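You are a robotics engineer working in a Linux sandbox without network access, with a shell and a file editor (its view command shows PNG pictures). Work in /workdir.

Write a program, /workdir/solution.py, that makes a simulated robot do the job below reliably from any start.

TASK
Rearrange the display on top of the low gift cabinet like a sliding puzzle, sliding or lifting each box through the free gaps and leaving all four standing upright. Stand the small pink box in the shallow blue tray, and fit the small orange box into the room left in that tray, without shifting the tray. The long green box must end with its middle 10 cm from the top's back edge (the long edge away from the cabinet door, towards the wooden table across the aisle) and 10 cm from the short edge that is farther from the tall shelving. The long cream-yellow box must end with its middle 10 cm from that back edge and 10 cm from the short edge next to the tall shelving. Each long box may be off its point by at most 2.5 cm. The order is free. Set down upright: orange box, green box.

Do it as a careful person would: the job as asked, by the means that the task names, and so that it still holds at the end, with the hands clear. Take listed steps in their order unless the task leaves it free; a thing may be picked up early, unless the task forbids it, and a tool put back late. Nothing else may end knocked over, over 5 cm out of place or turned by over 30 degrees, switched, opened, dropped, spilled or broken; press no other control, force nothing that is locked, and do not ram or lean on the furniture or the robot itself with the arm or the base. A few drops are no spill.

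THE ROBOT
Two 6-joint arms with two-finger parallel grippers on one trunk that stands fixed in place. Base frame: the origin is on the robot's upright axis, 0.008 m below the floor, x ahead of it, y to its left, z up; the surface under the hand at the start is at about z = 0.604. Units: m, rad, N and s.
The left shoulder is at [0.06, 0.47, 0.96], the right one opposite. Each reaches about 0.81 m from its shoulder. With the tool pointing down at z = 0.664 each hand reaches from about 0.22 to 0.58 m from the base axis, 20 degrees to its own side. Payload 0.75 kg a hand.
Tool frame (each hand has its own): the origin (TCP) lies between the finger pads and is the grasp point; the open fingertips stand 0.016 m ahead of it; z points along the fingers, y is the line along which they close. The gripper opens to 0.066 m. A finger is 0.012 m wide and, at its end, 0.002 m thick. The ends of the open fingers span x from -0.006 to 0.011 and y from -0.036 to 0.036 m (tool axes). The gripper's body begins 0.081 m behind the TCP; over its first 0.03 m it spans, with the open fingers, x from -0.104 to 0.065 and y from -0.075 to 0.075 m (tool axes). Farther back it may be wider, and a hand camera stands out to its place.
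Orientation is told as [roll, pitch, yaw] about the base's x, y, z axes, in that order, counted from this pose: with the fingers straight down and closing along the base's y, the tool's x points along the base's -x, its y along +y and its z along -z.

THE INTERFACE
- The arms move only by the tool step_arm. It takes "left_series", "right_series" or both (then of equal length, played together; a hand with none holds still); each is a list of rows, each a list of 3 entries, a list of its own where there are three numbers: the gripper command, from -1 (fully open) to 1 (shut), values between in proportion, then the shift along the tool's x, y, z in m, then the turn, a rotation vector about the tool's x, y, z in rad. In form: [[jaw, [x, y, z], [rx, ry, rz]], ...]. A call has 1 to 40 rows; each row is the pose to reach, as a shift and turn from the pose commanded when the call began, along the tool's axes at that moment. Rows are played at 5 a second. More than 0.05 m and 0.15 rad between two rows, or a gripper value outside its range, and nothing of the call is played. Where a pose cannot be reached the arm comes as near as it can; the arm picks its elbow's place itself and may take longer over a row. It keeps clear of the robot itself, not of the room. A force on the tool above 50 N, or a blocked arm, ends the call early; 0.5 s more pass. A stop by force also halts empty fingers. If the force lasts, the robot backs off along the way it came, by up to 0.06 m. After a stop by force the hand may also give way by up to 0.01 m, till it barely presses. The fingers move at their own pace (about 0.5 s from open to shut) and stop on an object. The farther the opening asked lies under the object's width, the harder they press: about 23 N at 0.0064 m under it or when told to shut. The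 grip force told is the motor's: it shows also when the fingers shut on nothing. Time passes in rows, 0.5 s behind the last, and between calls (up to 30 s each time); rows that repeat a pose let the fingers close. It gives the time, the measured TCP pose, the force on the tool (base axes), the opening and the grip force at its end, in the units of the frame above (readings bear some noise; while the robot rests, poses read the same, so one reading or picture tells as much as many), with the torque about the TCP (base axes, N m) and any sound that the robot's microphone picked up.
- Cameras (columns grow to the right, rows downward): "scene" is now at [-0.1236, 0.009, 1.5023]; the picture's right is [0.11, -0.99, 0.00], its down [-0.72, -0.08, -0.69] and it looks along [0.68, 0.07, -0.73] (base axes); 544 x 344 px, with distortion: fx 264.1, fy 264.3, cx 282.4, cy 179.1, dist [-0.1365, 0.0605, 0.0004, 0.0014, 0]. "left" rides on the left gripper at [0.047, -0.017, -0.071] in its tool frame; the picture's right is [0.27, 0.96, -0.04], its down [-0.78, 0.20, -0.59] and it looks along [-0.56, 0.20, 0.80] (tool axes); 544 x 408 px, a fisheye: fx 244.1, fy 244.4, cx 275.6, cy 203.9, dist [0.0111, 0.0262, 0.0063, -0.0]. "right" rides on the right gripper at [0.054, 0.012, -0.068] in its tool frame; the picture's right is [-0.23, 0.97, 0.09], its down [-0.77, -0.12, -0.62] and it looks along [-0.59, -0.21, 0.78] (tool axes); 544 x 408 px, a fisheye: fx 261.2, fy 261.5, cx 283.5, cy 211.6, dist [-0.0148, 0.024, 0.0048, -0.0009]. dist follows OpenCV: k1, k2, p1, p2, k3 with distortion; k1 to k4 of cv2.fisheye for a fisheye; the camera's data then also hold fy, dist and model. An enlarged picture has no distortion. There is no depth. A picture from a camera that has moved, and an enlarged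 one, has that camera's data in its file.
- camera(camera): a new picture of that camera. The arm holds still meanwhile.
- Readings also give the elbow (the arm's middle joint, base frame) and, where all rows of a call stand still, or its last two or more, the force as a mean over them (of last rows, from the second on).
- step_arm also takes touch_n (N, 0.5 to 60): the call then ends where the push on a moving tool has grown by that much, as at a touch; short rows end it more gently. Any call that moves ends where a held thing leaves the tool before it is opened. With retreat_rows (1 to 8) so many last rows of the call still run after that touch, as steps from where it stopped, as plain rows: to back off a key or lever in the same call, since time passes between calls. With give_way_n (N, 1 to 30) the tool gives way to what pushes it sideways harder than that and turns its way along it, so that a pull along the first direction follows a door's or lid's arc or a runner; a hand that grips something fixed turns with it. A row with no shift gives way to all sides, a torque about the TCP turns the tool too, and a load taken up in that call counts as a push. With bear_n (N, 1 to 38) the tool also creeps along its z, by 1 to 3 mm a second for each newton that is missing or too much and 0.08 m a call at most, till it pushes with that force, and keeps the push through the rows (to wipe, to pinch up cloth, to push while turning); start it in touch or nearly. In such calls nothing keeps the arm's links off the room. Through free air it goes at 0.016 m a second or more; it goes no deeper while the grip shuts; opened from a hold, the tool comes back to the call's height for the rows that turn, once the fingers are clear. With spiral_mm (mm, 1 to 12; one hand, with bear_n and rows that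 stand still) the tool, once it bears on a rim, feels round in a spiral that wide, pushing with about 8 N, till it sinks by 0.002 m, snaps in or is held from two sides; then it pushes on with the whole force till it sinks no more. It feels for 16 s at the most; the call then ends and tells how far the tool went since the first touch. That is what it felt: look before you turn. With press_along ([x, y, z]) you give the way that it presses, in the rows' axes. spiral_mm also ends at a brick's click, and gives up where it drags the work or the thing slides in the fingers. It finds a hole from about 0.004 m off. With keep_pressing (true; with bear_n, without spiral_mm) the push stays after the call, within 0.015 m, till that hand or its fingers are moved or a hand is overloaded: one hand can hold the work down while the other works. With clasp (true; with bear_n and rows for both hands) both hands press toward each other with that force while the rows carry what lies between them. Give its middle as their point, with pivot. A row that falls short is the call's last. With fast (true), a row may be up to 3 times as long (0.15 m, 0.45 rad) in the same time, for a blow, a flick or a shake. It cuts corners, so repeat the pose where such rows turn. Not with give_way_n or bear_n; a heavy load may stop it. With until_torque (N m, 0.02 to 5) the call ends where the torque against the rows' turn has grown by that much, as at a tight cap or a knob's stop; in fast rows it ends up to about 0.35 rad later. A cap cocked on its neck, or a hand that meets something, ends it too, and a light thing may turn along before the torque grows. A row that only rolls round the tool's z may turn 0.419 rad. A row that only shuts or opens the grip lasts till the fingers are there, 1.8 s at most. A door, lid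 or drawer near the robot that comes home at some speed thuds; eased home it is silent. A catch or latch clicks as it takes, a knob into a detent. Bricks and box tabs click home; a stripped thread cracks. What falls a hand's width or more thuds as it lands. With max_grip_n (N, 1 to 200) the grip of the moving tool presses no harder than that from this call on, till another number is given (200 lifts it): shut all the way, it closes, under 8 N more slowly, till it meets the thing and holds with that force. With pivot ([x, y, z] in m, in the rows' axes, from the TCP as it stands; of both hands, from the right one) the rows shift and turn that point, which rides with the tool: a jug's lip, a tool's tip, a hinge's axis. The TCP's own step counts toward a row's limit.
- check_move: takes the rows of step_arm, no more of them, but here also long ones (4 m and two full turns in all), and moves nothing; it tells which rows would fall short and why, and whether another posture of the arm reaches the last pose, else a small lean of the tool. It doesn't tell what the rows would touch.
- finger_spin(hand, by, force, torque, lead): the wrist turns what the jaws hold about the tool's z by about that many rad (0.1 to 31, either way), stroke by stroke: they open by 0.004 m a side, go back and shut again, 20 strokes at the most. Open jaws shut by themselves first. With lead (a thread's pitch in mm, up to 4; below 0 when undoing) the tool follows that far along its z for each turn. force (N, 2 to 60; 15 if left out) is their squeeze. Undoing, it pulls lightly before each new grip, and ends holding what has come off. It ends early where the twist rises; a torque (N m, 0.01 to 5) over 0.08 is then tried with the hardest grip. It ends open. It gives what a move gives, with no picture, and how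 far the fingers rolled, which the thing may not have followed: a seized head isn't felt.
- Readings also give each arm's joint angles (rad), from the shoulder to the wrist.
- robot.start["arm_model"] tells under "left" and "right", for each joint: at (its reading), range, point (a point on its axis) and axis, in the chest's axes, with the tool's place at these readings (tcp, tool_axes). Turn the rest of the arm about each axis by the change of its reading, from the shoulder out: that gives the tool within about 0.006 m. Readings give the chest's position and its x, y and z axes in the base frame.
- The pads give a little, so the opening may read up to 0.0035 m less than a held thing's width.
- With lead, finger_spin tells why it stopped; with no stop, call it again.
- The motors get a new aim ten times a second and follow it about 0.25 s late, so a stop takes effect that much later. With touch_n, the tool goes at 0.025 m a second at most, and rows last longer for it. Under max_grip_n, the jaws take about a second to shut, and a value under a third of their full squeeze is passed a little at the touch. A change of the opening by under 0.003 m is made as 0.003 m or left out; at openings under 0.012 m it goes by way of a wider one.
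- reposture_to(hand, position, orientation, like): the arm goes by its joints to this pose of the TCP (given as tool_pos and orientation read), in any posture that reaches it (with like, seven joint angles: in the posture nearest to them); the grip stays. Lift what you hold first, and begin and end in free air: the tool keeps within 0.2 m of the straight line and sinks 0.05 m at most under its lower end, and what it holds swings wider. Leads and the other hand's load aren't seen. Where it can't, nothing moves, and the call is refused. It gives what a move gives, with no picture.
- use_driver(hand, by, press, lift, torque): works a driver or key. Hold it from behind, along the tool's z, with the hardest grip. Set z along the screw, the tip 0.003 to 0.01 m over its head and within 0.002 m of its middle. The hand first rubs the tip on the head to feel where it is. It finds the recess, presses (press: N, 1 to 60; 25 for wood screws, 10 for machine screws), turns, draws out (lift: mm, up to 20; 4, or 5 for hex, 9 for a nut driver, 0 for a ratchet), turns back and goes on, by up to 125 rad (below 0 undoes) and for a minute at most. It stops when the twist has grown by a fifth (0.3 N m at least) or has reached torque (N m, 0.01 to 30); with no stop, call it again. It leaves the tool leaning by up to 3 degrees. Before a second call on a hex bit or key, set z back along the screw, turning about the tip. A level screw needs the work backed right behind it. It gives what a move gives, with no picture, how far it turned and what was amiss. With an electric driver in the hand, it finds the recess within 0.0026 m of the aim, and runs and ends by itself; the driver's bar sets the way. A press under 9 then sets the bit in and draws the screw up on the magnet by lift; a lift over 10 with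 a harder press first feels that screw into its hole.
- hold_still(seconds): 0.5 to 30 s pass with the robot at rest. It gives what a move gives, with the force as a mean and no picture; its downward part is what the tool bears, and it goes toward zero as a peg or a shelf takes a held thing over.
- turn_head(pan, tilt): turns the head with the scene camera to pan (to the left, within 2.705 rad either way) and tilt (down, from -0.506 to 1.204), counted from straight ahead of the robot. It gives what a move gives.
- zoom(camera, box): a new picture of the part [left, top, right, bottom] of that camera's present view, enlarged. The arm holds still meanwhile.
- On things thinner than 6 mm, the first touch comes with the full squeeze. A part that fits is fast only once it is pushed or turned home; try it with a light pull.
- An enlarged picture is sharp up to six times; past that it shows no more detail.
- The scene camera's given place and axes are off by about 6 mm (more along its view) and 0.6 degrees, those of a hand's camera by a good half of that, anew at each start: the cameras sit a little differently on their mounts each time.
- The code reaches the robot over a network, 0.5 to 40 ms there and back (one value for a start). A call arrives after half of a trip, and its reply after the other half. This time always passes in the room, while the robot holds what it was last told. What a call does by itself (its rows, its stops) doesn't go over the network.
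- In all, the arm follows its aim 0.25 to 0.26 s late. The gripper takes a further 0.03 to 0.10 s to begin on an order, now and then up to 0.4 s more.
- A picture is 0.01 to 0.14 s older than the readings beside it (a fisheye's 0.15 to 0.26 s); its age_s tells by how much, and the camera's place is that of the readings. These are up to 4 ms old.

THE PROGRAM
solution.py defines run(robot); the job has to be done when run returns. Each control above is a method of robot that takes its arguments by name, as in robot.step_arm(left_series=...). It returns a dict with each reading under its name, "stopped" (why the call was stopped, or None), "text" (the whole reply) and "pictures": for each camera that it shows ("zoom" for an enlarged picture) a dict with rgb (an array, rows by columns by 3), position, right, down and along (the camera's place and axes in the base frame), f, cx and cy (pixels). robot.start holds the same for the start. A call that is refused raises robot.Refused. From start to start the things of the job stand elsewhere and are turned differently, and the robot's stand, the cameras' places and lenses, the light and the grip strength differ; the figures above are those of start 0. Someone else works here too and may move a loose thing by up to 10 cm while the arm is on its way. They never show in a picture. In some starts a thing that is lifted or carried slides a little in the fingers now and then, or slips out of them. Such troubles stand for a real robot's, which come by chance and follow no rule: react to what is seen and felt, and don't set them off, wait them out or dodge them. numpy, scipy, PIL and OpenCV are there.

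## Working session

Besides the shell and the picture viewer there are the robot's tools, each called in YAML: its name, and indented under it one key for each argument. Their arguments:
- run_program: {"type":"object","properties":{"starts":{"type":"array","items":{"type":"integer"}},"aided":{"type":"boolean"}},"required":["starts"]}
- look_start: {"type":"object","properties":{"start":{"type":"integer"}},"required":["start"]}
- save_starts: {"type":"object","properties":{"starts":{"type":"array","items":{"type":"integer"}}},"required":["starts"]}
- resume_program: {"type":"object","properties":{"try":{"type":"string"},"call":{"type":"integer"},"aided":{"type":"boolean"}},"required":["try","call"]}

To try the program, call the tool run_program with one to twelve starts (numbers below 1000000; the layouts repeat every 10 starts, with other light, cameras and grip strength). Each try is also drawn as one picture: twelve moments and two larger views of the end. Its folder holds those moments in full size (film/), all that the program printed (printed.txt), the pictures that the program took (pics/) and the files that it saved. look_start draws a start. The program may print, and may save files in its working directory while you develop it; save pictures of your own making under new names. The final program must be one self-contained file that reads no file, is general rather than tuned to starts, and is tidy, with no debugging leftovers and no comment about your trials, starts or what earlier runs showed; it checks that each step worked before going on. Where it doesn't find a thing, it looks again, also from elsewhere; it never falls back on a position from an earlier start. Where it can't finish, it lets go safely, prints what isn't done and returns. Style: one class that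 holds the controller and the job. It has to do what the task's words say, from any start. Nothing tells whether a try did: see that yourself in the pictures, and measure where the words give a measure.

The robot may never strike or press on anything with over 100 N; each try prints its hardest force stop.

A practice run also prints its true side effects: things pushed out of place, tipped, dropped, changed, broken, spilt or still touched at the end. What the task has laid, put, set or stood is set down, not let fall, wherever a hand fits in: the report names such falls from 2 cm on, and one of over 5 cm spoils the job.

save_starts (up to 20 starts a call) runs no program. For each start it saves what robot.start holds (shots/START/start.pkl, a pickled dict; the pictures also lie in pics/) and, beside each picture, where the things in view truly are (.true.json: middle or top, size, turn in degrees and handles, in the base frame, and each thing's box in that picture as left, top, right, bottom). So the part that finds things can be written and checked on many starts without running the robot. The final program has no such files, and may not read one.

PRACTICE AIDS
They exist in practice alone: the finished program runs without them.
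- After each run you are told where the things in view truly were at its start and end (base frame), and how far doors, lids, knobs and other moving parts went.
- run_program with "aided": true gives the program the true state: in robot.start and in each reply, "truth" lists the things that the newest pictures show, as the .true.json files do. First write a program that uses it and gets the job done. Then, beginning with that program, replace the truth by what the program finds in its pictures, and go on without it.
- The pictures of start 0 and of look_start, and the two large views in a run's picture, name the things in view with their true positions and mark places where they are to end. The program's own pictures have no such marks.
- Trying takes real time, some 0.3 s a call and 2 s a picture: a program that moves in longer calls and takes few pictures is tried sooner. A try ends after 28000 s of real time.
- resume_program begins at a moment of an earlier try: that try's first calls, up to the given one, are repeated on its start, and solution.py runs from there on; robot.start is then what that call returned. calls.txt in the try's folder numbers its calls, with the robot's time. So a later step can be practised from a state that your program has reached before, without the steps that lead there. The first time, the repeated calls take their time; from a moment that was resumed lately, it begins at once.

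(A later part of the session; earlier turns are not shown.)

```bash
cd /workdir && cat build.sh && wc -l src/* && cat src/a_head.py src/b_vision.py src/c_arm.py
```

```text
#!/bin/sh
cd /workdir; if [ "$1" = final ]; then cat src/[a-y]_*.py > solution.py; else cat src/[a-z]_*.py > solution.py; fi; python3 -m py_compile solution.py && wc -l solution.py
  101 src/a_head.py
  123 src/b_vision.py
   49 src/c_arm.py
   94 src/d_model.py
  274 src/e_fit.py
  261 src/f_plan.py
  348 src/g_job.py
   87 src/z_dev.py
 1337 total
"""Rearranges the four boxes on the gift cabinet.

A wire model of the cabinet, the tray and the boxes is fitted to the pictures of the head and hand
cameras. The same fit tells where a hand truly is, so each grasp and each setting down is steered by
sight. The boxes travel low, through the free gaps.
"""
import heapq
import itertools
from types import SimpleNamespace

import cv2
import numpy as np
from scipy import ndimage
from scipy.spatial.transform import Rotation

HANDS = ("left", "right")
SMALL, LONG = ("pink", "orange"), ("green", "cream")
BOXES = SMALL + LONG
THINGS = ("tray",) + BOXES
BODIES = ("cabinet",) + THINGS
EDGE_DISTANCE, TOLERANCE = 0.1, 0.025

# Nominal length, width and height. The room's scale and each thing's own are measured.
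SIZES = {"cabinet": (0.6, 0.32, 0.61), "tray": (0.17, 0.11, 0.014),
         "pink": (0.085, 0.045, 0.11), "orange": (0.085, 0.045, 0.11),
         "green": (0.17, 0.05, 0.12), "cream": (0.17, 0.05, 0.12)}
# Hue range in degrees and least saturation, in the plane of log(R/G) and log(G/B).
COLOURS = {"tray": (198, 270, 0.3), "pink": (275, 362, 0.2), "orange": (10, 52, 0.24),
           "green": (96, 150, 0.2), "cream": (62, 94, 0.15)}
FLOOR, TRAY_FLOOR = 0.008, 0.004
DOWN = np.diag([-1.0, 1.0, -1.0, 1.0])


# ---------------------------------------------------------------- geometry

def frame(x=0.0, y=0.0, z=0.0, yaw=0.0):
    """Upright frames; the arguments may be arrays."""
    x, y, z, yaw = np.broadcast_arrays(x, y, z, yaw)
    out = np.zeros(x.shape + (4, 4))
    out[..., 0, 0] = out[..., 1, 1] = np.cos(yaw)
    out[..., 1, 0], out[..., 0, 1] = np.sin(yaw), -np.sin(yaw)
    out[..., 0, 3], out[..., 1, 3], out[..., 2, 3] = x, y, z
    out[..., 2, 2] = out[..., 3, 3] = 1
    return out


def pitch(angle):
    """Frames turned about y."""
    order = [1, 2, 0, 3]
    return frame(yaw=angle)[..., order, :][..., order]


def motion(shift=(0, 0, 0), turn=(0, 0, 0)):
    out = np.eye(4)
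    out[:3, :3] = cv2.Rodrigues(np.array(turn, float))[0]
    out[:3, 3] = shift
    return out


def inverse(pose):
    return np.linalg.inv(pose)


def rotvec(matrix):
    return Rotation.from_matrix(matrix[..., :3, :3]).as_rotvec()


def carry(pose, points):
    return points @ np.swapaxes(pose[..., :3, :3], -1, -2) + pose[..., None, :3, 3]


def heading(pose):
    return np.arctan2(pose[1, 0], pose[0, 0])


def tilt(pose):
    return np.arccos(np.clip(pose[2, 2], -1, 1))


def apart(first, second):
    """The distance and the angle between poses."""
    cosine = (np.sum((first * second)[..., :3, :3], (-1, -2)) - 1) / 2
    return np.linalg.norm((first - second)[..., :3, 3], axis=-1), np.arccos(np.clip(cosine, -1, 1))


def lattice(*axes):
    return np.array(list(itertools.product(*axes)), float)


def wrap(angle, period=2 * np.pi):
    return (angle + period / 2) % period - period / 2


def ramp(value, low, high):
    return np.clip((value - low) / (high - low), 0, 1)


def easing(count):
    """Shares of a way after each of so many steps, with a gentle start and stop."""
    steps = np.minimum(np.minimum(np.arange(1, count + 1), np.arange(count, 0, -1)), 2)
    return np.cumsum(steps) / steps.sum()


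# ---------------------------------------------------------------- pictures

def camera_pose(picture):
    return np.vstack([np.column_stack([picture[k] for k in ("right", "down", "along", "position")]), (0, 0, 0, 1)])


def project(view, points):
    """Pixels of points that are given in the camera's frame."""
    if view.fisheye is None:
        flat = points[..., :2] / np.maximum(points[..., 2:], 1e-3)
    else:
        radius = np.linalg.norm(points[..., :2], axis=-1, keepdims=True) + 1e-9
        angle = np.arctan2(radius, points[..., 2:])
        flat = points[..., :2] / radius * angle * np.polyval(view.fisheye, np.minimum(angle, 1.5) ** 2)
    return flat * view.focus + view.centre


def rays(view, pixels):
    flat = (np.asarray(pixels, float) - view.centre) / view.focus
    if view.fisheye is None:
        return np.concatenate([flat, np.ones_like(flat[..., :1])], -1)
    radius = np.linalg.norm(flat, axis=-1, keepdims=True) + 1e-9
    table = np.linspace(0, 1.5, 100)
    angle = np.interp(radius, table * np.polyval(view.fisheye, table ** 2), table)
    return np.concatenate([flat / radius * np.sin(angle), np.cos(angle)], -1)


def disc(radius):
    return cv2.getStructuringElement(cv2.MORPH_ELLIPSE, (2 * radius + 1,) * 2)


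def commonest(chroma, guess, spread):
    """The densest colour near a guess, or the guess if there is none."""
    near = chroma[np.linalg.norm(chroma - guess, axis=1) < spread]
    if len(near) < 300:
        return np.array(guess, np.float32)
    bins = [np.linspace(g - spread, g + spread, 31) for g in guess]
    density = ndimage.gaussian_filter(np.histogram2d(*near.T, bins)[0], 1.5)
    peak = np.unravel_index(density.argmax(), density.shape)
    return np.array([b[i] + spread / 30 for b, i in zip(bins, peak)], np.float32)


def plain_colours(rgb):
    """Chroma of every pixel, and that of the bright and even ones alone."""
    logs, light = np.log(rgb + 8), rgb.mean(2)
    chroma = -np.diff(logs, axis=2)
    rough = cv2.morphologyEx(logs[..., 1], cv2.MORPH_GRADIENT, disc(2))
    return chroma, (rough < 0.1) & (light > 0.55 * np.percentile(light, 90))


def find_palette(pictures):
    """How one camera shows the grey floor and the cabinet's wood."""
    colours, lights = [], []
    for picture in pictures:
        rgb = cv2.GaussianBlur(np.asarray(picture["rgb"], np.float32), (0, 0), 1.0)
        chroma, plain = plain_colours(rgb)
        colours.append(chroma[plain])
        lights.append(rgb.mean(2)[plain])
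    grey = commonest(colours[0], (0.0, -0.03), 0.2)
    colours, lights = np.vstack(colours), np.concatenate(lights)
    cooler = commonest(colours, grey - (0.16, 0.18), 0.11)
    if np.mean(np.linalg.norm(colours - cooler, axis=1) < 0.03) > 0.08:
        grey = cooler
    wood = commonest(colours, grey + (0.16, 0.18), 0.11)
    wooden = np.linalg.norm(colours - wood, axis=1) < 0.04
    level = np.percentile(lights[wooden] if wooden.sum() > 300 else lights, 75)
    return SimpleNamespace(grey=grey, wood=wood - grey, level=level)


def make_view(camera, picture, palette):
    """A picture with its lens, and for each body a map of the pixels that have its colour."""
    view = SimpleNamespace(camera=camera, pose=camera_pose(picture), fisheye=None,
                           focus=np.array([picture["f"], picture.get("fy", picture["f"])]),
                           centre=np.array([picture["cx"], picture["cy"]]))
    if picture.get("model") == "fisheye":
        view.fisheye = np.r_[np.array(picture["dist"])[::-1], 1.0]
    view.rgb = cv2.GaussianBlur(np.asarray(picture["rgb"], np.float32), (0, 0), 0.8)
    chroma, view.plain = plain_colours(view.rgb)
    chroma, wood, light = chroma - palette.grey, palette.wood, view.rgb.mean(2) / palette.level
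    strength = np.linalg.norm(chroma, axis=2)
    # Shade deepens the wood's colour, and bright light pales the orange box's.
    warmth = chroma @ wood / (wood @ wood)
    excess = warmth - np.interp(light, (0.5, 0.8, 1.0), (2.0, 1.7, 1.45))
    redness = chroma @ np.array([wood[1], -wood[0]]) / np.linalg.norm(wood)
    leeway = np.interp(light, (0.6, 1.0), (0.1, 0.05))
    wooden = (ramp(redness - leeway, 0.015, -0.015) * ramp(redness, -0.065, -0.035)
              * ramp(warmth, 0.35, 0.65) * ramp(excess, 0.15, -0.15))
    dark = light < np.select([(strength < 0.16) & (wooden < 0.5), strength < 0.25], (0.47, 0.33), 0.2)
    view.robot = cv2.morphologyEx(dark.astype(np.uint8), cv2.MORPH_OPEN, disc(2)).astype(np.float32)
    tint = chroma - 0.15 * wood
    hue = np.degrees(np.arctan2(tint[..., 1], tint[..., 0]))
    hue = np.where(hue < 5, hue + 360, hue)
    maps = {name: ramp(hue, low - 3, low + 3) * ramp(hue, high + 3, high - 3) * (1 - wooden)
            * ramp(strength, 0.75 * least, 1.25 * least) for name, (low, high, least) in COLOURS.items()}
    # Where green blends into the wood, it passes through the hue of cream.
    blend = maps["cream"] * cv2.dilate(cv2.morphologyEx(maps["green"], cv2.MORPH_OPEN, disc(1)), disc(2))
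    maps["green"], maps["cream"], maps["cabinet"] = maps["green"] + blend, maps["cream"] - blend, wooden
    maps["room"] = np.clip(1 - sum(maps.values()), 0, 1)
    view.maps = {name: (m * (1 - view.robot)).astype(np.float32) for name, m in maps.items()}
    return view


def fingertip_shift(view, mount, gap):
    """How far the fingertips lie from where the camera's given mount puts them, if they show clearly."""
    labels = cv2.connectedComponents(view.robot.astype(np.uint8))[1]
    dark, parts, sights = np.argwhere(labels)[:, ::-1], labels[labels > 0], []
    tips = lattice([0.008], [-gap / 2 - 0.0005, gap / 2 + 0.0005], [0.016])
    for side, tip in zip((-1, 1), tips):
        marks = tip + np.array([(0, 0, 0), (0.002, -0.001 * side, 0.001), (0, 0.008 * side, -0.03)])
        here, ahead, root = project(view, carry(inverse(mount), marks))
        near = np.linalg.norm(dark - here, axis=1) < 50
        finger = dark[near & (parts == parts[np.linalg.norm(dark - root, axis=1).argmin()])] if near.any() else []
        if len(finger) < 50:
            return None
        end = finger[np.argsort(finger @ (ahead - here))[-3:]].mean(0)
        if np.linalg.norm(end - here) > 45:
            return None
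        sights.append(mount[:3, :3] @ rays(view, end))
    lengths = np.linalg.lstsq(np.transpose(sights) * (-1, 1), tips[1] - tips[0], rcond=None)[0]
    shifts = mount[:3, 3] + lengths[:, None] * sights - tips
    return shifts.mean(0) if np.linalg.norm(shifts[1] - shifts[0]) < 0.0015 else None


# ---------------------------------------------------------------- the arms
# Joints here: the arm's bearing, the upper arm's lean, the elbow's bend, then roll, bend and roll of the wrist.

# How far the command has to lead the first three joints through their friction, going backward and forward.
# The lean needs more for each metre that the hand is out from the shoulder, and for each litre that it carries.
LEADS = ((-0.003, 0.003, -0.011), (0.003, 0.007, 0.002))
SAG_BY_REACH, SAG_BY_LOAD = (0.108, 0.025), (0.013, 0.007)


def read_tool(reading, hand):
    turn = Rotation.from_euler("xyz", reading[hand + "_orientation"]).as_rotvec()
    return motion(reading[hand + "_tool_pos"], turn) @ DOWN


def make_arm(start, hand):
    model, tool = start["arm_model"][hand], read_tool(start, hand)
    point, at, span = (np.array(model[key], float) for key in ("point", "at", "range"))
    upper = point[3] - point[1]
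    crook = np.arctan2(upper @ np.cross(model["axis"][1], (0, 0, 1)), upper[2]) - at[1]
    low, high = span[[0, 1, 3, 4, 5, 6]].T + (0, crook, -crook, 0, 0, 0)
    return SimpleNamespace(
        hand=hand, shoulder=point[1] + start["chest position"], upper=np.linalg.norm(upper),
        fore=np.linalg.norm(point[5] - point[3]), tool=np.linalg.norm(model["tcp"] - point[5]),
        limits=(np.maximum(low + 0.03, (-np.pi, -np.pi, 0.3, -2.0, 0.2, -np.pi)), high - 0.022),
        rest=np.array([at[0] * model["axis"][0][2], -0.15, 1.7, 0, 1.45, 0]),
        mount=inverse(tool) @ camera_pose(start["pictures"][hand]),
        command=tool, jaw=-1.0, leads=np.array(LEADS), tip_shifts=[])


def tool_pose(arm, joints):
    a, b, c, d, e, f = np.moveaxis(joints, -1, 0)
    return (frame(*arm.shoulder, a) @ pitch(b) @ frame(z=arm.upper) @ pitch(c) @ frame(z=arm.fore, yaw=d)
            @ pitch(e) @ frame(z=arm.tool, yaw=f))


def joint_angles(arm, pose):
    """Joints for tool poses, elbow up. Out of reach, the elbow comes out straight."""
    wrist = pose[..., :3, 3] - arm.tool * pose[..., :3, 2] - arm.shoulder
    bearing = np.arctan2(wrist[..., 1], wrist[..., 0])
    cosine = (np.sum(wrist ** 2, -1) - arm.upper ** 2 - arm.fore ** 2) / (2 * arm.upper * arm.fore)
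    bend = np.arccos(np.clip(cosine, -1, 1))
    lean = (np.arctan2(np.hypot(wrist[..., 0], wrist[..., 1]), wrist[..., 2])
            - np.arctan2(arm.fore * np.sin(bend), arm.upper + arm.fore * np.cos(bend)))
    rest = pitch(-lean - bend) @ frame(yaw=-bearing) @ pose
    return np.stack([bearing, lean, bend, np.arctan2(rest[..., 1, 2], rest[..., 0, 2]),
                     np.arccos(np.clip(rest[..., 2, 2], -1, 1)),
                     np.arctan2(rest[..., 2, 1], -rest[..., 2, 0])], -1)
```

```bash
cd /workdir && cat src/d_model.py src/e_fit.py
```

```text
# ---------------------------------------------------------------- the model of the scene
# A belief is a mean and a covariance over the entries below, which are given with their first spreads.
# A body's entries are x, y, lift over the cabinet's top, yaw and two tilts; a held box's count from its grip.
# A solid is the 4 x 4 matrix that takes the unit cube about the origin to a body.

SPREADS = {"scale": [0.04], "floor": [0.007], "head": [0.006] * 3 + [0.009] * 3,
           **{name: [0.03, 0.03, 0, 0.2, 0, 0] for name in BODIES},
           **{name + " size": [0.012 * (name in THINGS)] * 3 for name in BODIES},
           **{hand + " joints": [0.018, 0.01, 0.013, 0.052, 0.025, 0.03] for hand in HANDS},
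           **{hand + " mount": [0.004] * 3 + [0.006] * 3 for hand in HANDS},
           **{hand + " slack": [0.001] * 3 + [0.005] * 3 for hand in HANDS}}
SLOTS = {key: slice(end - len(spread), end)
         for (key, spread), end in zip(SPREADS.items(), itertools.accumulate(map(len, SPREADS.values())))}
RESTING_DRIFT, HELD_DRIFT = (0.001, 0.001, 0, 0.015, 0, 0), (0.003, 0.0003, 0.005, 0.003, 0.003, 0.06)


def first_belief():
    spread = np.concatenate(list(SPREADS.values()))
    return SimpleNamespace(mean=np.zeros(len(spread)), cov=np.diag(spread ** 2), found=[], held=None)


def entry(belief, key):
    return belief.mean[SLOTS[key]]


def doubt(belief, key):
    return np.sqrt(np.abs(np.diag(belief.cov)[SLOTS[key]]))


def loosen(belief, key, spread):
    belief.cov[SLOTS[key], SLOTS[key]] += np.diag(np.square(spread))


def assume(belief, key, value, spread=None):
    """Replaces all that was known of one entry."""
    belief.mean[SLOTS[key]] = value
    belief.cov[SLOTS[key]] = belief.cov[:, SLOTS[key]] = 0
    loosen(belief, key, SPREADS[key] if spread is None else spread)


def scale(belief):
    return 1 + entry(belief, "scale")[0]


def is_held(belief, name):
    return belief.held is not None and belief.held.name == name


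def size(belief, name):
    nominal = scale(belief) * np.array(SIZES[name])
    if is_held(belief, name):
        # A carton gives in the grip.
        nominal[1] = belief.held.gap
    return nominal * (1 + entry(belief, name + " size"))


def top_height(belief):
    return FLOOR + entry(belief, "floor")[0] + size(belief, "cabinet")[2]


def sighted_tool(belief, arm, joints):
    """The tool's pose at these joint readings, as its camera tells it."""
    offset = entry(belief, arm.hand + " mount") + entry(belief, arm.hand + " slack")
    return tool_pose(arm, joints + entry(belief, arm.hand + " joints")) @ motion(offset[:3], offset[3:])


def foot(belief, name):
    """The frame in the middle of a thing's underside, or of the cabinet's top."""
    x, y, lift, yaw, *tilts = entry(belief, name)
    held = belief.held
    if is_held(belief, name):
        return sighted_tool(belief, held.arm, held.joints) @ motion((x, y, lift), (*tilts, yaw)) @ held.grip
    return frame(x, y, top_height(belief) + lift, yaw) @ motion(turn=(*tilts, 0))


def solid(belief, name, pose=None):
    shape = np.diag([*size(belief, name), 1])
    shape[2, 3] = shape[2, 2] / (-2 if name == "cabinet" else 2)
    return (foot(belief, name) if pose is None else pose) @ shape


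def ground(belief, name, place):
    """How far over the cabinet's top a thing stands that has its middle at this place."""
    if name not in BOXES or "tray" not in belief.found:
        return 0
    return TRAY_FLOOR * (np.abs(inverse(solid(belief, "tray")) @ frame(*place))[:2, 3].max() < 0.5)


def true_camera(belief, view):
    if view.camera in HANDS:
        return sighted_tool(belief, view.arm, view.joints) @ view.arm.mount
    return view.pose @ motion(*entry(belief, "head").reshape(2, 3))


# ---------------------------------------------------------------- fitting the model to pictures

def cube_edges(count=48):
    """Points along the unit cube's edges, with the edge's direction and its two faces' normals."""
    rows, axes = [], np.eye(3)
    for axis, a, b in itertools.product(range(3), (-1, 1), (-1, 1)):
        first, second = a * axes[(axis + 1) % 3], b * axes[(axis + 2) % 3]
        rows += [((first + second) / 2 + t * axes[axis], axes[axis], first, second)
                 for t in np.linspace(-0.46, 0.46, count)]
    return np.array(rows).transpose(1, 0, 2)


EDGES = cube_edges()
BLURS = (20, 12, 7, 4, 2, 1)
FILLING = lattice(np.linspace(-0.47, 0.47, 7), np.linspace(-0.45, 0.45, 4), (-0.45, 0.1, 0.48))


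def cast(solids, eye, directions):
    """For each solid, how many lengths of each direction lie between the eye and it."""
    depths = []
    for name, solid in solids.items():
        back = inverse(solid)
        start, step = carry(back, eye[None]), directions @ back[:3, :3].T + 1e-12
        near = (-0.5 * np.sign(step) - start) / step
        enter, leave = near.max(-1), (near + 1 / np.abs(step)).min(-1)
        hit = (enter < leave) & (enter > 0)
        if name == "tray":
            opening = (np.abs(start + step * enter[..., None])[..., :2] < 0.47).all(-1)
            enter = np.where(opening, leave - 1e-4, enter)
        depths.append(np.where(hit, enter, np.inf))
    return np.array(depths)


def first_hit(solids, eye, directions):
    depths = cast(solids, eye, directions)
    return np.where(np.isinf(depths.min(0)), "room", np.array(list(solids))[depths.argmin(0)])


def outline(view, camera, solids, name):
    """Sample points on the edges of one body that the view should show."""
    points, along, first, second = EDGES
    local = inverse(camera) @ solids[name]
    eye = inverse(local)[:3, 3]
    faces = (first @ eye > 0.5).astype(int) + (second @ eye > 0.5)
    inner = 0.99 * points
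    if name == "tray":
        # Its walls flare, so its outline is the rim, less the round corners.
        faces = 1 * ((points[:, 2] > 0.49) & (np.abs(np.sum(points * along, 1)) < 0.38))
        inner = points * (0.99, 0.99, 1)
    if name == "cabinet":
        # At the front, its outline is that of the door, which stands out a little under the top.
        front = points[:, 1] < -0.49
        faces = faces * (points[:, 2] > 0) * ~(front & ((faces == 2) | (points[:, 2] < 0.49)))
        points = points - np.outer(front, (0, 0.055, 0.019))
    spots = carry(local, points)
    pixels = project(view, spots)
    tangent = project(view, carry(local, points + 1e-3 * along)) - pixels
    speed = np.linalg.norm(tangent, axis=1) + 1e-9
    normal = tangent[:, ::-1] * (1, -1) / speed[:, None]
    normal *= np.sign(np.sum(normal * (pixels - project(view, carry(local, inner))), 1))[:, None]
    spaced = np.diff(np.cumsum(np.minimum(4 * speed, 1)) // 1, prepend=0) > 0
    keep = (faces > 0) & spaced & (spots[:, 2] > 0.3 * np.linalg.norm(spots, axis=1))
    keep &= ((pixels > 3) & (pixels < np.array(view.rgb.shape[1::-1]) - 4)).all(1)
    index = np.flatnonzero(keep)
    others = {k: s for k, s in solids.items() if k != name}
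    if others:
        depth = cast(others, camera[:3, 3], spots[index] @ camera[:3, :3].T)
        if name != "cabinet" and "cabinet" in others:
            depth[list(others).index("cabinet")] = np.inf
        index = index[(1 - depth.min(0)) * np.linalg.norm(spots[index], axis=1) < 0.002 * (name != "cabinet")]
    beyond = rays(view, pixels[index] + 3 * normal[index]) @ camera[:3, :3].T
    return SimpleNamespace(view=view, name=name, points=points[index], pixels=pixels[index],
                           normal=normal[index], crease=faces[index] == 2,
                           behind=first_hit(solids, camera[:3, 3], beyond))


def profile(edge, blur):
    """How much the picture looks like the body's edge at each offset along the samples' normals."""
    view, step = edge.view, max(0.5, blur / 3)
    window = int(round(max(blur, 4) / step))
    reach = 10 + window
    grid = edge.pixels[:, None] + edge.normal[:, None] * step * np.arange(0.5 - reach, reach)[:, None]

    def sample(image):
        return cv2.remap(image, grid.astype(np.float32), None, cv2.INTER_LINEAR)

    def sides(values):
        sums = np.pad(np.cumsum(values, 1), ((0, 0), (1, 0))) / window
        middle = sums[:, window:-window]
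        return middle - sums[:, :-2 * window], sums[:, 2 * window:] - middle

    inside, spill = sides(sample(view.maps[edge.name]))
    outside = np.zeros_like(inside)
    for name in set(edge.behind) & set(view.maps):
        chosen = edge.behind == name
        outside[chosen] = sides(sample(view.maps[name]))[1][chosen]
    hidden = sum(sides(sample(view.robot)))
    score = np.clip(inside - spill, 0, 1) * (0.15 + 0.85 * outside) * ramp(hidden, 0.4, 0.1)
    if blur < 3:
        change = np.linalg.norm(np.diff(sample(view.rgb), axis=1), axis=2)[:, window - 1:1 - window] / step
        peak = (change / (ndimage.maximum_filter1d(change, 5, axis=1) + 1e-6)) ** 4
        crease = 0.5 * inside * spill * ramp(change, 3, 15)
        score = np.where(edge.crease[:, None], crease, 1.5 * score * change / (change + 8)) * peak
    else:
        score = np.where(edge.crease[:, None], 0, score ** 2)
    edge.offsets, edge.score, edge.open = step * np.arange(-10, 11), score, hidden[:, 10] < 0.1


def match(edge, moved, blur):
    """For each sample, the offset of the nearest likely edge and the trust in it."""
    weight = edge.score * np.exp(-0.5 * ((edge.offsets - moved[:, None]) / blur) ** 2)
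    total = weight.sum(1) + 1e-9
    return weight @ edge.offsets / total, total / (total + 0.3)


def fit(prior, views, blurs, names):
    """An iterated Kalman step that lays the bodies' edges on the views' edges; gives the belief and the edges."""
    def in_cameras(guess):
        backs = inverse(np.array([true_camera(guess, view) for view in views]))
        return backs[:, None] @ np.array([solid(guess, name) for name in names])

    belief, probe = SimpleNamespace(**vars(prior)), SimpleNamespace(**vars(prior))
    variances, axes = np.linalg.eigh(prior.cov)
    root = (axes * np.sqrt(np.abs(variances)))[:, variances > 1e-12]
    drift, hessian, edges = np.zeros(root.shape[1]), np.eye(root.shape[1]), []
    for blur in blurs:
        solids, here, nudges = {name: solid(belief, name) for name in belief.found}, in_cameras(belief), []
        for column in root.T:
            probe.mean = belief.mean + 1e-3 * column
            nudges.append(1e3 * (in_cameras(probe) - here))
        nudges, edges, slopes = np.array(nudges), [], []
        for (v, view), (n, name) in itertools.product(enumerate(views), enumerate(names)):
            edge = outline(view, true_camera(belief, view), solids, name)
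            if len(edge.points):
                profile(edge, blur)
                beside = project(view, carry(here[v, n], edge.points)[:, None] + 1e-5 * np.eye(3))
                gradient = 1e5 * np.einsum("sij,sj->si", beside - edge.pixels[:, None], edge.normal)
                slopes.append(np.einsum("si,psi->sp", gradient, carry(nudges[:, v, n], edge.points)))
                edges.append(edge)
        if not edges:
            break
        slope, change = np.vstack(slopes), np.zeros(len(drift))
        for _ in range(8):
            for edge, part in zip(edges, slopes):
                edge.offset, edge.trust = match(edge, part @ change, blur)
            weighted = slope.T * np.concatenate([e.trust for e in edges]) / (4 + blur ** 2)
            hessian = weighted @ slope + np.eye(len(drift))
            change = np.linalg.solve(hessian, weighted @ np.concatenate([e.offset for e in edges]) - drift)
        drift = drift + change
        belief.mean = prior.mean + root @ drift
    belief.mean, belief.cov = belief.mean.copy(), root @ inverse(hessian) @ root.T
    return belief, edges


def support(edges, name=None, camera=None):
    """How many outline samples are in plain sight, and the share of them that lies on an edge."""
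    trust = [e.trust[e.open & ~e.crease] for e in edges
             if name in (None, e.name) and camera in (None, e.view.camera)]
    trust = np.concatenate(trust + [np.zeros(0)])
    return len(trust), float(np.sum(trust > 0.5) / max(len(trust), 1))


def merit(count, share):
    return count * (share - 0.4)


def likeness(view, name):
    """A map that is 1 where the picture shows this body, its print included, and -1 where it shows the background."""
    own = cv2.morphologyEx(sum(view.maps[n] for n in THINGS if name in (n, "cabinet")), cv2.MORPH_CLOSE, disc(9))
    own = np.maximum(own, ndimage.binary_fill_holes(own > 0.5) * view.maps["room"])
    if name == "cabinet":
        return 0.4 * own + (1 - own) * (view.maps["cabinet"] - view.maps["room"])
    return own - (1 - own) * (view.maps["cabinet"] + view.maps["tray"] + view.maps["room"])


def cover(belief, views, name):
    """How many cells of the pictures should show a thing, and how many more show its colour than what is behind it."""
    solids, area, total = {n: solid(belief, n) for n in belief.found}, 0, 0
    for view in views:
        cells, camera = np.argwhere(view.robot[::5, ::5] == 0) * 5, true_camera(belief, view)
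        sights = rays(view, cells[:, ::-1]) @ camera[:3, :3].T
        shown = first_hit(solids, camera[:3, 3], sights) == name
        behind = first_hit({n: s for n, s in solids.items() if n != name}, camera[:3, 3], sights[shown])
        lead = view.maps[name][tuple(cells[shown].T)].sum() - sum(
            cv2.morphologyEx(view.maps[n], cv2.MORPH_OPEN, disc(3))[tuple(cells[shown][behind == n].T)].sum()
            for n in set(behind) - {"room"})
        # A view from close by counts no more than one from afar.
        weight = min(1, 200 / (len(behind) + 1))
        area, total = area + weight * len(behind), total + weight * lead
    return area, total


def search(belief, views, name, places, lying=False):
    """Seeks a body at these places; gives a belief with its best pose, and that pose's support."""
    yaws = np.radians(np.arange(0, 360 if name == "cabinet" else 180, 12))
    lift, roll = lying * size(belief, name)[1] / 2, lying * np.pi / 2
    solids = solid(belief, name, frame(*places.T, top_height(belief) + lift, yaws[:, None]) @ motion(turn=(roll, 0, 0)))
    score = 0
    for view in views:
        gain = np.pad(cv2.blur(likeness(view, name), (5, 5)), 1)
        pixels = project(view, carry(inverse(true_camera(belief, view)) @ solids, FILLING))
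        pixels = np.clip(pixels + 1.5, 0, np.array(gain.shape[::-1]) - 1).astype(int)
        score = score + gain[pixels[..., 1], pixels[..., 0]].mean(-1)
    results = []
    for turn in np.argsort(-score.max(1))[:len(yaws) // 2]:
        guess = SimpleNamespace(mean=belief.mean.copy(), cov=0 * belief.cov, held=belief.held,
                                found=[n for n in BODIES if n in (name, *belief.found)])
        place = places[score[turn].argmax()]
        assume(guess, name, (*place, lift + ground(belief, name, place), yaws[turn], roll, 0))
        loosen(guess, "scale", doubt(belief, "scale") * (name not in BOXES))
        guess, edges = fit(guess, views, (12, 7, 4, 2, 2), [name])
        results.append((guess, support(edges)))
    guess, backing = max(results, key=lambda result: merit(*result[1]))
    guess.cov = belief.cov.copy()
    assume(guess, name, entry(guess, name))
    return guess, backing


def search_askew(belief, views, name):
    """Fits a box that may lean, starting from tilts to all sides."""
    results = []
    for tilts in ((0, 0), (0.2, 0), (-0.2, 0), (0, 0.12), (0, -0.12)):
        guess = SimpleNamespace(mean=belief.mean.copy(), cov=0 * belief.cov, held=belief.held, found=belief.found)
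        assume(guess, name, (*entry(belief, name)[:4], *tilts), (0.02, 0.02, 0.005, 0.2, 0.2, 0.2))
        guess, edges = fit(guess, views, (12, 7, 4, 2, 2), [name])
        results.append((guess, support(edges)))
    return max(results, key=lambda result: merit(*result[1]))


def places_on_top(belief):
    return carry(solid(belief, "cabinet"), lattice(np.linspace(-0.5, 0.5, 55), np.linspace(-0.6, 0.6, 36), [0]))[:, :2]


def seek_anew(belief, views, name, backing):
    """A belief with another pose of this thing if one fits clearly better, by outline and by colour; else None."""
    if backing[1] > 0.75:
        return None
    guesses = [search(belief, views, name, places_on_top(belief))]
    if name in BOXES and guesses[0][1][1] < 0.55:
        odd = search_askew(guesses[0][0], views, name), search(belief, views, name, places_on_top(belief), lying=True)
        guesses += [(guess, (count, share - 0.15)) for guess, (count, share) in odd if tilt(foot(guess, name)) > 0.08]
    guess, new_backing = max(guesses, key=lambda result: merit(*result[1]))
    by_outline = merit(*new_backing) - merit(*backing)
    by_colour = cover(guess, views, name)[1] - max(cover(belief, views, name)[1], 0)
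    return guess if by_outline > 6 and by_colour > max(0, 32 - 2 * by_outline) else None


def track(belief, views):
    """Updates a belief from new views; also gives the things that have moved and those that are missing."""
    prior = SimpleNamespace(**{**vars(belief), "mean": belief.mean.copy(), "cov": belief.cov.copy()})
    standing, moved, missing = [name for name in THINGS if not is_held(belief, name)], [], []
    loosen(prior, "head", [0.0002] * 6)
    for hand in HANDS:
        assume(prior, hand + " slack", 0)
        loosen(prior, hand + " joints", [0.001] * 6)
    for name in THINGS:
        loosen(prior, name, RESTING_DRIFT if name in standing else HELD_DRIFT)
    # The head's view goes first, so that a thing's move isn't taken for an error of the hand.
    for count in range(len(views)):
        belief, edges = fit(prior, views[:count + 1], BLURS, BODIES)
        for name in standing:
            guess = seek_anew(belief, views[:count + 1], name, support(edges, name))
            if guess:
                assume(prior, name, entry(guess, name), np.maximum(SPREADS[name], doubt(guess, name)))
                moved.append(name)
    if moved:
        belief = fit(prior, views, BLURS, BODIES)[0]
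    for name in standing:
        area, total = cover(belief, views, name)
        if total < -0.25 * area - 8 or doubt(belief, name)[3] > 0.1:
            missing.append(name)
    return belief, moved, missing
```

```bash
cd /workdir && cat src/f_plan.py
```

```text
# ---------------------------------------------------------------- planning
# A spot is x, y, z and yaw of an upright box's foot; a grasp is the tool's pose in the foot's frame.

CARRY, HOVER = 0.03, 0.13
DETOUR, IMPOSSIBLE = 3.0, 15.0
# The robot's own deck in the base frame, and the room that the shelving takes in the cabinet's frame.
DECK = frame(-0.1, 0, 0.8) @ np.diag([0.58, 1.22, 0.08, 1])
SHELVING = frame(0.7, 0.37, 0.3) @ np.diag([0.6, 0.42, 1.4, 1])
RING = EDGES[0][EDGES[0][:, 2] < -0.49][::4]


def tip_frame(belief, arm):
    """The true tool frame, seen from the one that the hand's camera tells."""
    return motion(np.median(arm.tip_shifts, 0) if arm.tip_shifts else -entry(belief, arm.hand + " mount")[:3])


def held_grasp(belief):
    held = belief.held
    return inverse(foot(belief, held.name)) @ sighted_tool(belief, held.arm, held.joints) @ tip_frame(belief, held.arm)


def joints_for(belief, arm, poses):
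    """The joint readings at which the tool truly has these poses."""
    offset = entry(belief, arm.hand + " mount") + entry(belief, arm.hand + " slack")
    back = inverse(motion(offset[:3], offset[3:]) @ tip_frame(belief, arm))
    return joint_angles(arm, poses @ back) - entry(belief, arm.hand + " joints")


def gripper_points(gap):
    """Points on the gripper in the tool's frame: its body, and its fingers at this opening."""
    body = np.vstack([lattice((-0.02, 0.02), (-0.075, -0.04, 0.04, 0.075), [-0.069]),
                      lattice([0.065], (-0.03, 0, 0.03), [-0.06]),
                      lattice((-0.115, -0.08), (-0.025, 0.025), (-0.085, -0.13)),
                      lattice((-0.045, 0.045), (-0.045, 0.045), (-0.14, -0.24))])
    return body, np.vstack([lattice((-half, half), (-gap / 2 - thick, gap / 2 + thick), [z]) for half, thick, z in
                            ((0.008, 0.003, 0.017), (0.015, 0.014, -0.01), (0.028, 0.026, -0.04))])


def clearance(points, solids):
    """The least distance of each set of points from the solids."""
    least = np.full(points.shape[:-2], np.inf)
    for shape in solids:
        x, y, z = (np.abs(carry(inverse(shape), points.reshape(-1, 3))).T - 0.5) * np.linalg.norm(
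            shape[:3, :3], axis=0)[:, None]
        least = np.minimum(least, np.maximum(np.maximum(x, y), z).reshape(points.shape[:-1]).min(-1))
    return least


def pinch(margin, ample):
    """A cost that is nothing with an ample margin and becomes impossible as the margin runs out."""
    lack = np.maximum(1 - margin / ample, 0)
    return lack ** 2 / np.maximum(1 - lack, 0.05)


def spot_of(belief, name):
    pose = foot(belief, name)
    return np.array([*pose[:3, 3], heading(pose)])


def shelving(belief, turned=0.0):
    return foot(belief, "cabinet") @ frame(yaw=turned) @ np.diag([scale(belief)] * 3 + [1]) @ SHELVING


def box_strain(belief, name, spots, over_tray=False):
    """The cost of the box being at these spots, from the things that are near it there and from the top's edges."""
    others = [solid(belief, n) for n in belief.found if n not in (name, "cabinet") and not (over_tray and n == "tray")]
    feet = frame(*np.moveaxis(spots, -1, 0))
    inset = size(belief, "cabinet")[:2] / 2 - np.abs(inverse(foot(belief, "cabinet")) @ feet)[..., :2, 3]
    return pinch(clearance(carry(solid(belief, name, feet), RING), others), 0.02) + ramp(inset.min(-1), 0.035, -0.1) * 20


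def arm_strain(belief, arm, name, poses, *rises):
    """The cost of these tool poses, from what is near the gripper and from the joints' limits, also after a rise."""
    joints = joints_for(belief, arm, np.array([frame(z=rise) @ poses for rise in (0, *rises)]))
    cost = pinch(np.minimum(joints - arm.limits[0], arm.limits[1] - joints).min((0, -1)), 0.1)
    others = [solid(belief, n) for n in belief.found if n in BOXES and n != name] + [DECK, shelving(belief)]
    points = np.vstack(gripper_points(scale(belief) * SIZES[name][1] + 0.008))
    possible = cost < IMPOSSIBLE
    cost[possible] += pinch(clearance(carry(poses[possible], points), others), 0.02)
    return cost


def grasps_of(belief, name):
    """Ways to take a box across its width from above, and what each costs."""
    turns, leans, depths, offsets = lattice((0, np.pi), np.radians(np.arange(-40, 41, 10)), (0.018, 0.008), (0, 0.02)).T
    grasps = frame(yaw=turns) @ frame(offsets * np.sign(leans), 0, size(belief, name)[2] - depths) @ pitch(leans) @ DOWN
    room = clearance(carry(grasps, gripper_points(0)[0]), [solid(belief, name, np.eye(4))])
    costs = 2 * leans ** 2 + 30 * (depths.max() - depths + offsets) + pinch(room, 0.025)
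    return grasps[costs < 5], costs[costs < 5]


def target_point(belief, name):
    """Where a long box is to stand. The cabinet's x points at the shelving and its y at the back edge."""
    length, depth, _ = size(belief, "cabinet")
    side = 1 if name == "cream" else -1
    return foot(belief, "cabinet") @ frame(side * (length / 2 - EDGE_DISTANCE), depth / 2 - EDGE_DISTANCE)


def tray_margins(belief, name, feet):
    """How far a box that stands at these frames stays inside the tray's rim, along the tray and across it."""
    corners = carry(inverse(foot(belief, "tray")) @ solid(belief, name, feet), lattice(*[(-0.5, 0.5)] * 2, [-0.5]))
    return (size(belief, "tray") / 2 - np.abs(corners).max(-2))[..., :2]


def goals_of(belief, name):
    """The spots at which a box may end, and what each costs."""
    if name in LONG:
        base = target_point(belief, name)
        along, aside, yaws = lattice((0, -0.007, 0.007), [0], np.radians(np.arange(0, 360, 15))).T
        costs = 30 * np.abs(along) + 0.5 * np.abs(np.sin(yaws))
    else:
        base = foot(belief, "tray") @ frame(z=TRAY_FLOOR)
        slots = np.vstack([lattice((0.11, 0.15, 0.19, 0.23, 0.26, 0.29), [0], (-np.pi / 2, np.pi / 2)),
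                           lattice([0.17], (-0.11, 0, 0.11), (0, np.pi))])
        slots = np.vstack([slots, -slots])
        (along, aside), yaws = slots.T[:2] * size(belief, "tray")[0], slots[:, 2]
        margins = tray_margins(belief, name, base @ frame(along, aside, 0, yaws))
        costs = 60 * (np.abs(slots[:, 0]) - 0.25) ** 2 + pinch(margins - 0.005, 0.014).sum(1)
    spots = np.column_stack([(base @ frame(along, aside))[:, :3, 3], heading(base) + yaws])
    return spots, costs + box_strain(belief, name, spots, name in SMALL)


def options(belief, arms, name, detour=False):
    """For each goal of a box, the best hand and grasp to bring it there, cheapest first.

    With detour, the goals are free spots on the top, to make room or to go on from with another grasp or hand.
    """
    def strains(spots):
        return np.array([arm_strain(belief, arm, name, frame(*spots.T)[:, None] @ grasps, HOVER / 2) for arm in arms])

    if tilt(foot(belief, name)) > 1 and not is_held(belief, name):
        return []
    (grasps, grasp_costs), (goals, goal_costs) = grasps_of(belief, name), goals_of(belief, name)
    if detour:
        onward = (strains(goals) + goal_costs[:, None]).min(1, keepdims=True) + grasp_costs
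        u, v, yaws = lattice(np.linspace(-0.4, 0.4, 11), np.linspace(-0.3, 0.3, 5), np.arange(8) * np.pi / 4).T
        goals = np.column_stack([(solid(belief, "cabinet") @ frame(u, v, 0.5))[:, :3, 3], yaws])
        goals = goals[box_strain(belief, name, goals) < 1]
        onward = (strains(goals) + onward).min((0, 2)) - onward.min()
        goal_costs = DETOUR + np.minimum(onward, IMPOSSIBLE / 2) + box_strain(belief, name, goals)
    goals, goal_costs, start = goals[goal_costs < IMPOSSIBLE], goal_costs[goal_costs < IMPOSSIBLE], spot_of(belief, name)
    if belief.held:
        arms, grasps = [belief.held.arm], held_grasp(belief)[None]
        taking = 0
    else:
        trips = np.array([apart(arm.command, frame(z=HOVER) @ frame(*start) @ grasps) for arm in arms])
        taking = strains(start[None]) + grasp_costs + np.minimum(2 * trips[:, :1] + trips[:, 1:], 0.4)
    way = 0.25 * np.abs(wrap(goals[:, 3] - start[3])) + np.linalg.norm((goals - start)[:, :2], axis=1)
    moves = []
    for goal, table in zip(goals, (taking + strains(goals) + (goal_costs + way)[:, None]).swapaxes(0, 1)):
        a, g = np.unravel_index(table.argmin(), table.shape)
        if table[a, g] < IMPOSSIBLE:
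            moves.append(SimpleNamespace(name=name, arm=arms[a], grasp=grasps[g], goal=goal, cost=table[a, g],
                                         detour=detour, anchor="tray" if name in SMALL and not detour else "cabinet"))
    return sorted(moves, key=lambda move: move.cost)


def route(belief, move):
    """A low way through the gaps to the move's goal, as spots, and what it costs beyond a straight and free one."""
    start = spot_of(belief, move.name)
    end = np.array([*move.goal[:3], start[3] + wrap(move.goal[3] - start[3])])
    start[2] = end[2] = top_height(belief) + CARRY
    best, chance = np.linspace(start, end, 4), np.random.default_rng(0)
    for spread in (0, 0.08, 0.04, 0.02, 0.01, 0.005):
        count = 80 if spread else 1
        ways = np.tile(best, (count, 1, 1))
        ways[1:, 1:3] += chance.normal(size=(count - 1, 2, 4)) * spread * (1, 1, 0, 12)
        spots = np.linspace(ways[:, :-1], ways[:, 1:], 10)
        strain = (box_strain(belief, move.name, spots, over_tray=True)
                  + arm_strain(belief, move.arm, move.name, frame(*np.moveaxis(spots, -1, 0)) @ move.grasp))
        lengths = np.linalg.norm(np.diff(ways, axis=1) * (1, 1, 1, 0.06), axis=2)
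        extra = strain.max((0, 2)) - max(strain[0, 0, 0], strain[-1, 0, -1])
        costs = extra + np.sum(lengths * (1 + 10 * strain.mean(0)), 1) - np.linalg.norm((end - start) * (1, 1, 1, 0.06))
        best = ways[costs.argmin()]
        if count == 1 and extra[0] < 0.05:
            return best[[0, -1]], costs[0]
    return best, costs.min()


def tray_half(belief, move):
    return move.anchor == "tray" and (inverse(foot(belief, "tray")) @ frame(*move.goal))[0, 3] > 0


def outlook(belief, arms, pending, away=()):
    """What these boxes' moves cost at the least, each with the rest of them out of its way."""
    totals = np.zeros(2)
    for name in pending:
        there = [n for n in BODIES if n == name or n not in (*pending, *away)]
        moves = options(SimpleNamespace(mean=belief.mean, held=None, found=there), arms, name)
        # The small boxes take opposite halves of the tray, one way round or the other.
        totals += [min((m.cost for m in moves if name in LONG or tray_half(belief, m) == (name == small)),
                       default=IMPOSSIBLE) for small in SMALL]
    return totals.min()


def next_stages(stage, arms, name, detour):
    """The best stage that moving this box leads to; for a small box, one for each half of the tray."""
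    others = [n for n in stage.pending if n != name]
    pending, best = others + [name] * detour, {}
    least = stage.ahead if detour else outlook(stage.belief, arms, others, [name])
    for move in options(stage.belief, arms, name, detour)[:16]:
        half = tray_half(stage.belief, move)
        bound = best[half].cost + best[half].ahead if half in best else np.inf
        # The tray is the tight place, so it is filled early.
        cost = stage.cost + move.cost + 0.2 * len(set(pending) & set(SMALL))
        if cost + least + 0.4 > bound:
            continue
        after = SimpleNamespace(mean=stage.belief.mean.copy(), held=None, found=BODIES)
        entry(after, name)[:] = (*move.goal[:2], 0, move.goal[3], 0, 0)
        ahead = outlook(after, arms, pending)
        if cost + ahead + 0.4 > bound:
            continue
        move.route, extra = route(stage.belief, move)
        if extra < IMPOSSIBLE and cost + extra + ahead < bound:
            best[half] = SimpleNamespace(belief=after, pending=pending, moves=stage.moves + [move],
                                         cost=cost + extra, ahead=ahead)
    return best.values()


def plan(belief, arms, only_aside=False):
    """An easy series of moves that puts all boxes in place, or as many as can be, by best-first search.

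    With only_aside, it does no more than set the held box down on a free spot.
    """
    def offer(stage):
        rank = stage.cost + stage.ahead + 0.7 * len(stage.pending)
        key = frozenset((m.name, m.detour, tray_half(belief, m)) for m in stage.moves)
        if rank < ranks.get(key, np.inf) - 0.5:
            ranks[key] = rank
            stages.append(stage)
            for name, detour in itertools.product(BOXES, (False, True)):
                free = not stage.belief.held or is_held(stage.belief, name)
                if free and (all(m.name != name for m in stage.moves) if detour else name in stage.pending):
                    heapq.heappush(queue, (rank + DETOUR * detour, next(tickets), stage, name, detour))

    queue, ranks, stages, tickets, pending = [], {}, [], itertools.count(), misplaced(belief)
    ahead = bool(belief.held) + outlook(belief, arms, [name for name in pending if not is_held(belief, name)])
    offer(SimpleNamespace(belief=belief, pending=pending, moves=[], cost=0, ahead=ahead))
    if only_aside:
        return [stage.moves[0] for stage in next_stages(stages[0], arms, belief.held.name, True)]
    for _ in range(80):
        if not queue or any(not stage.pending and stage.cost < queue[0][0] for stage in stages):
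            break
        _, _, stage, name, detour = heapq.heappop(queue)
        for new in next_stages(stage, arms, name, detour):
            offer(new)
    return min(stages, key=lambda stage: (len(stage.pending), bool(stage.belief.held), stage.cost)).moves


def in_place(belief, name):
    if is_held(belief, name) or tilt(foot(belief, name)) > 0.1:
        return False
    if name in LONG:
        return apart(foot(belief, name), target_point(belief, name))[0] < TOLERANCE / 2
    return tray_margins(belief, name, foot(belief, name)).min() > 0.001


def misplaced(belief):
    return [name for name in BOXES if not in_place(belief, name)]
```

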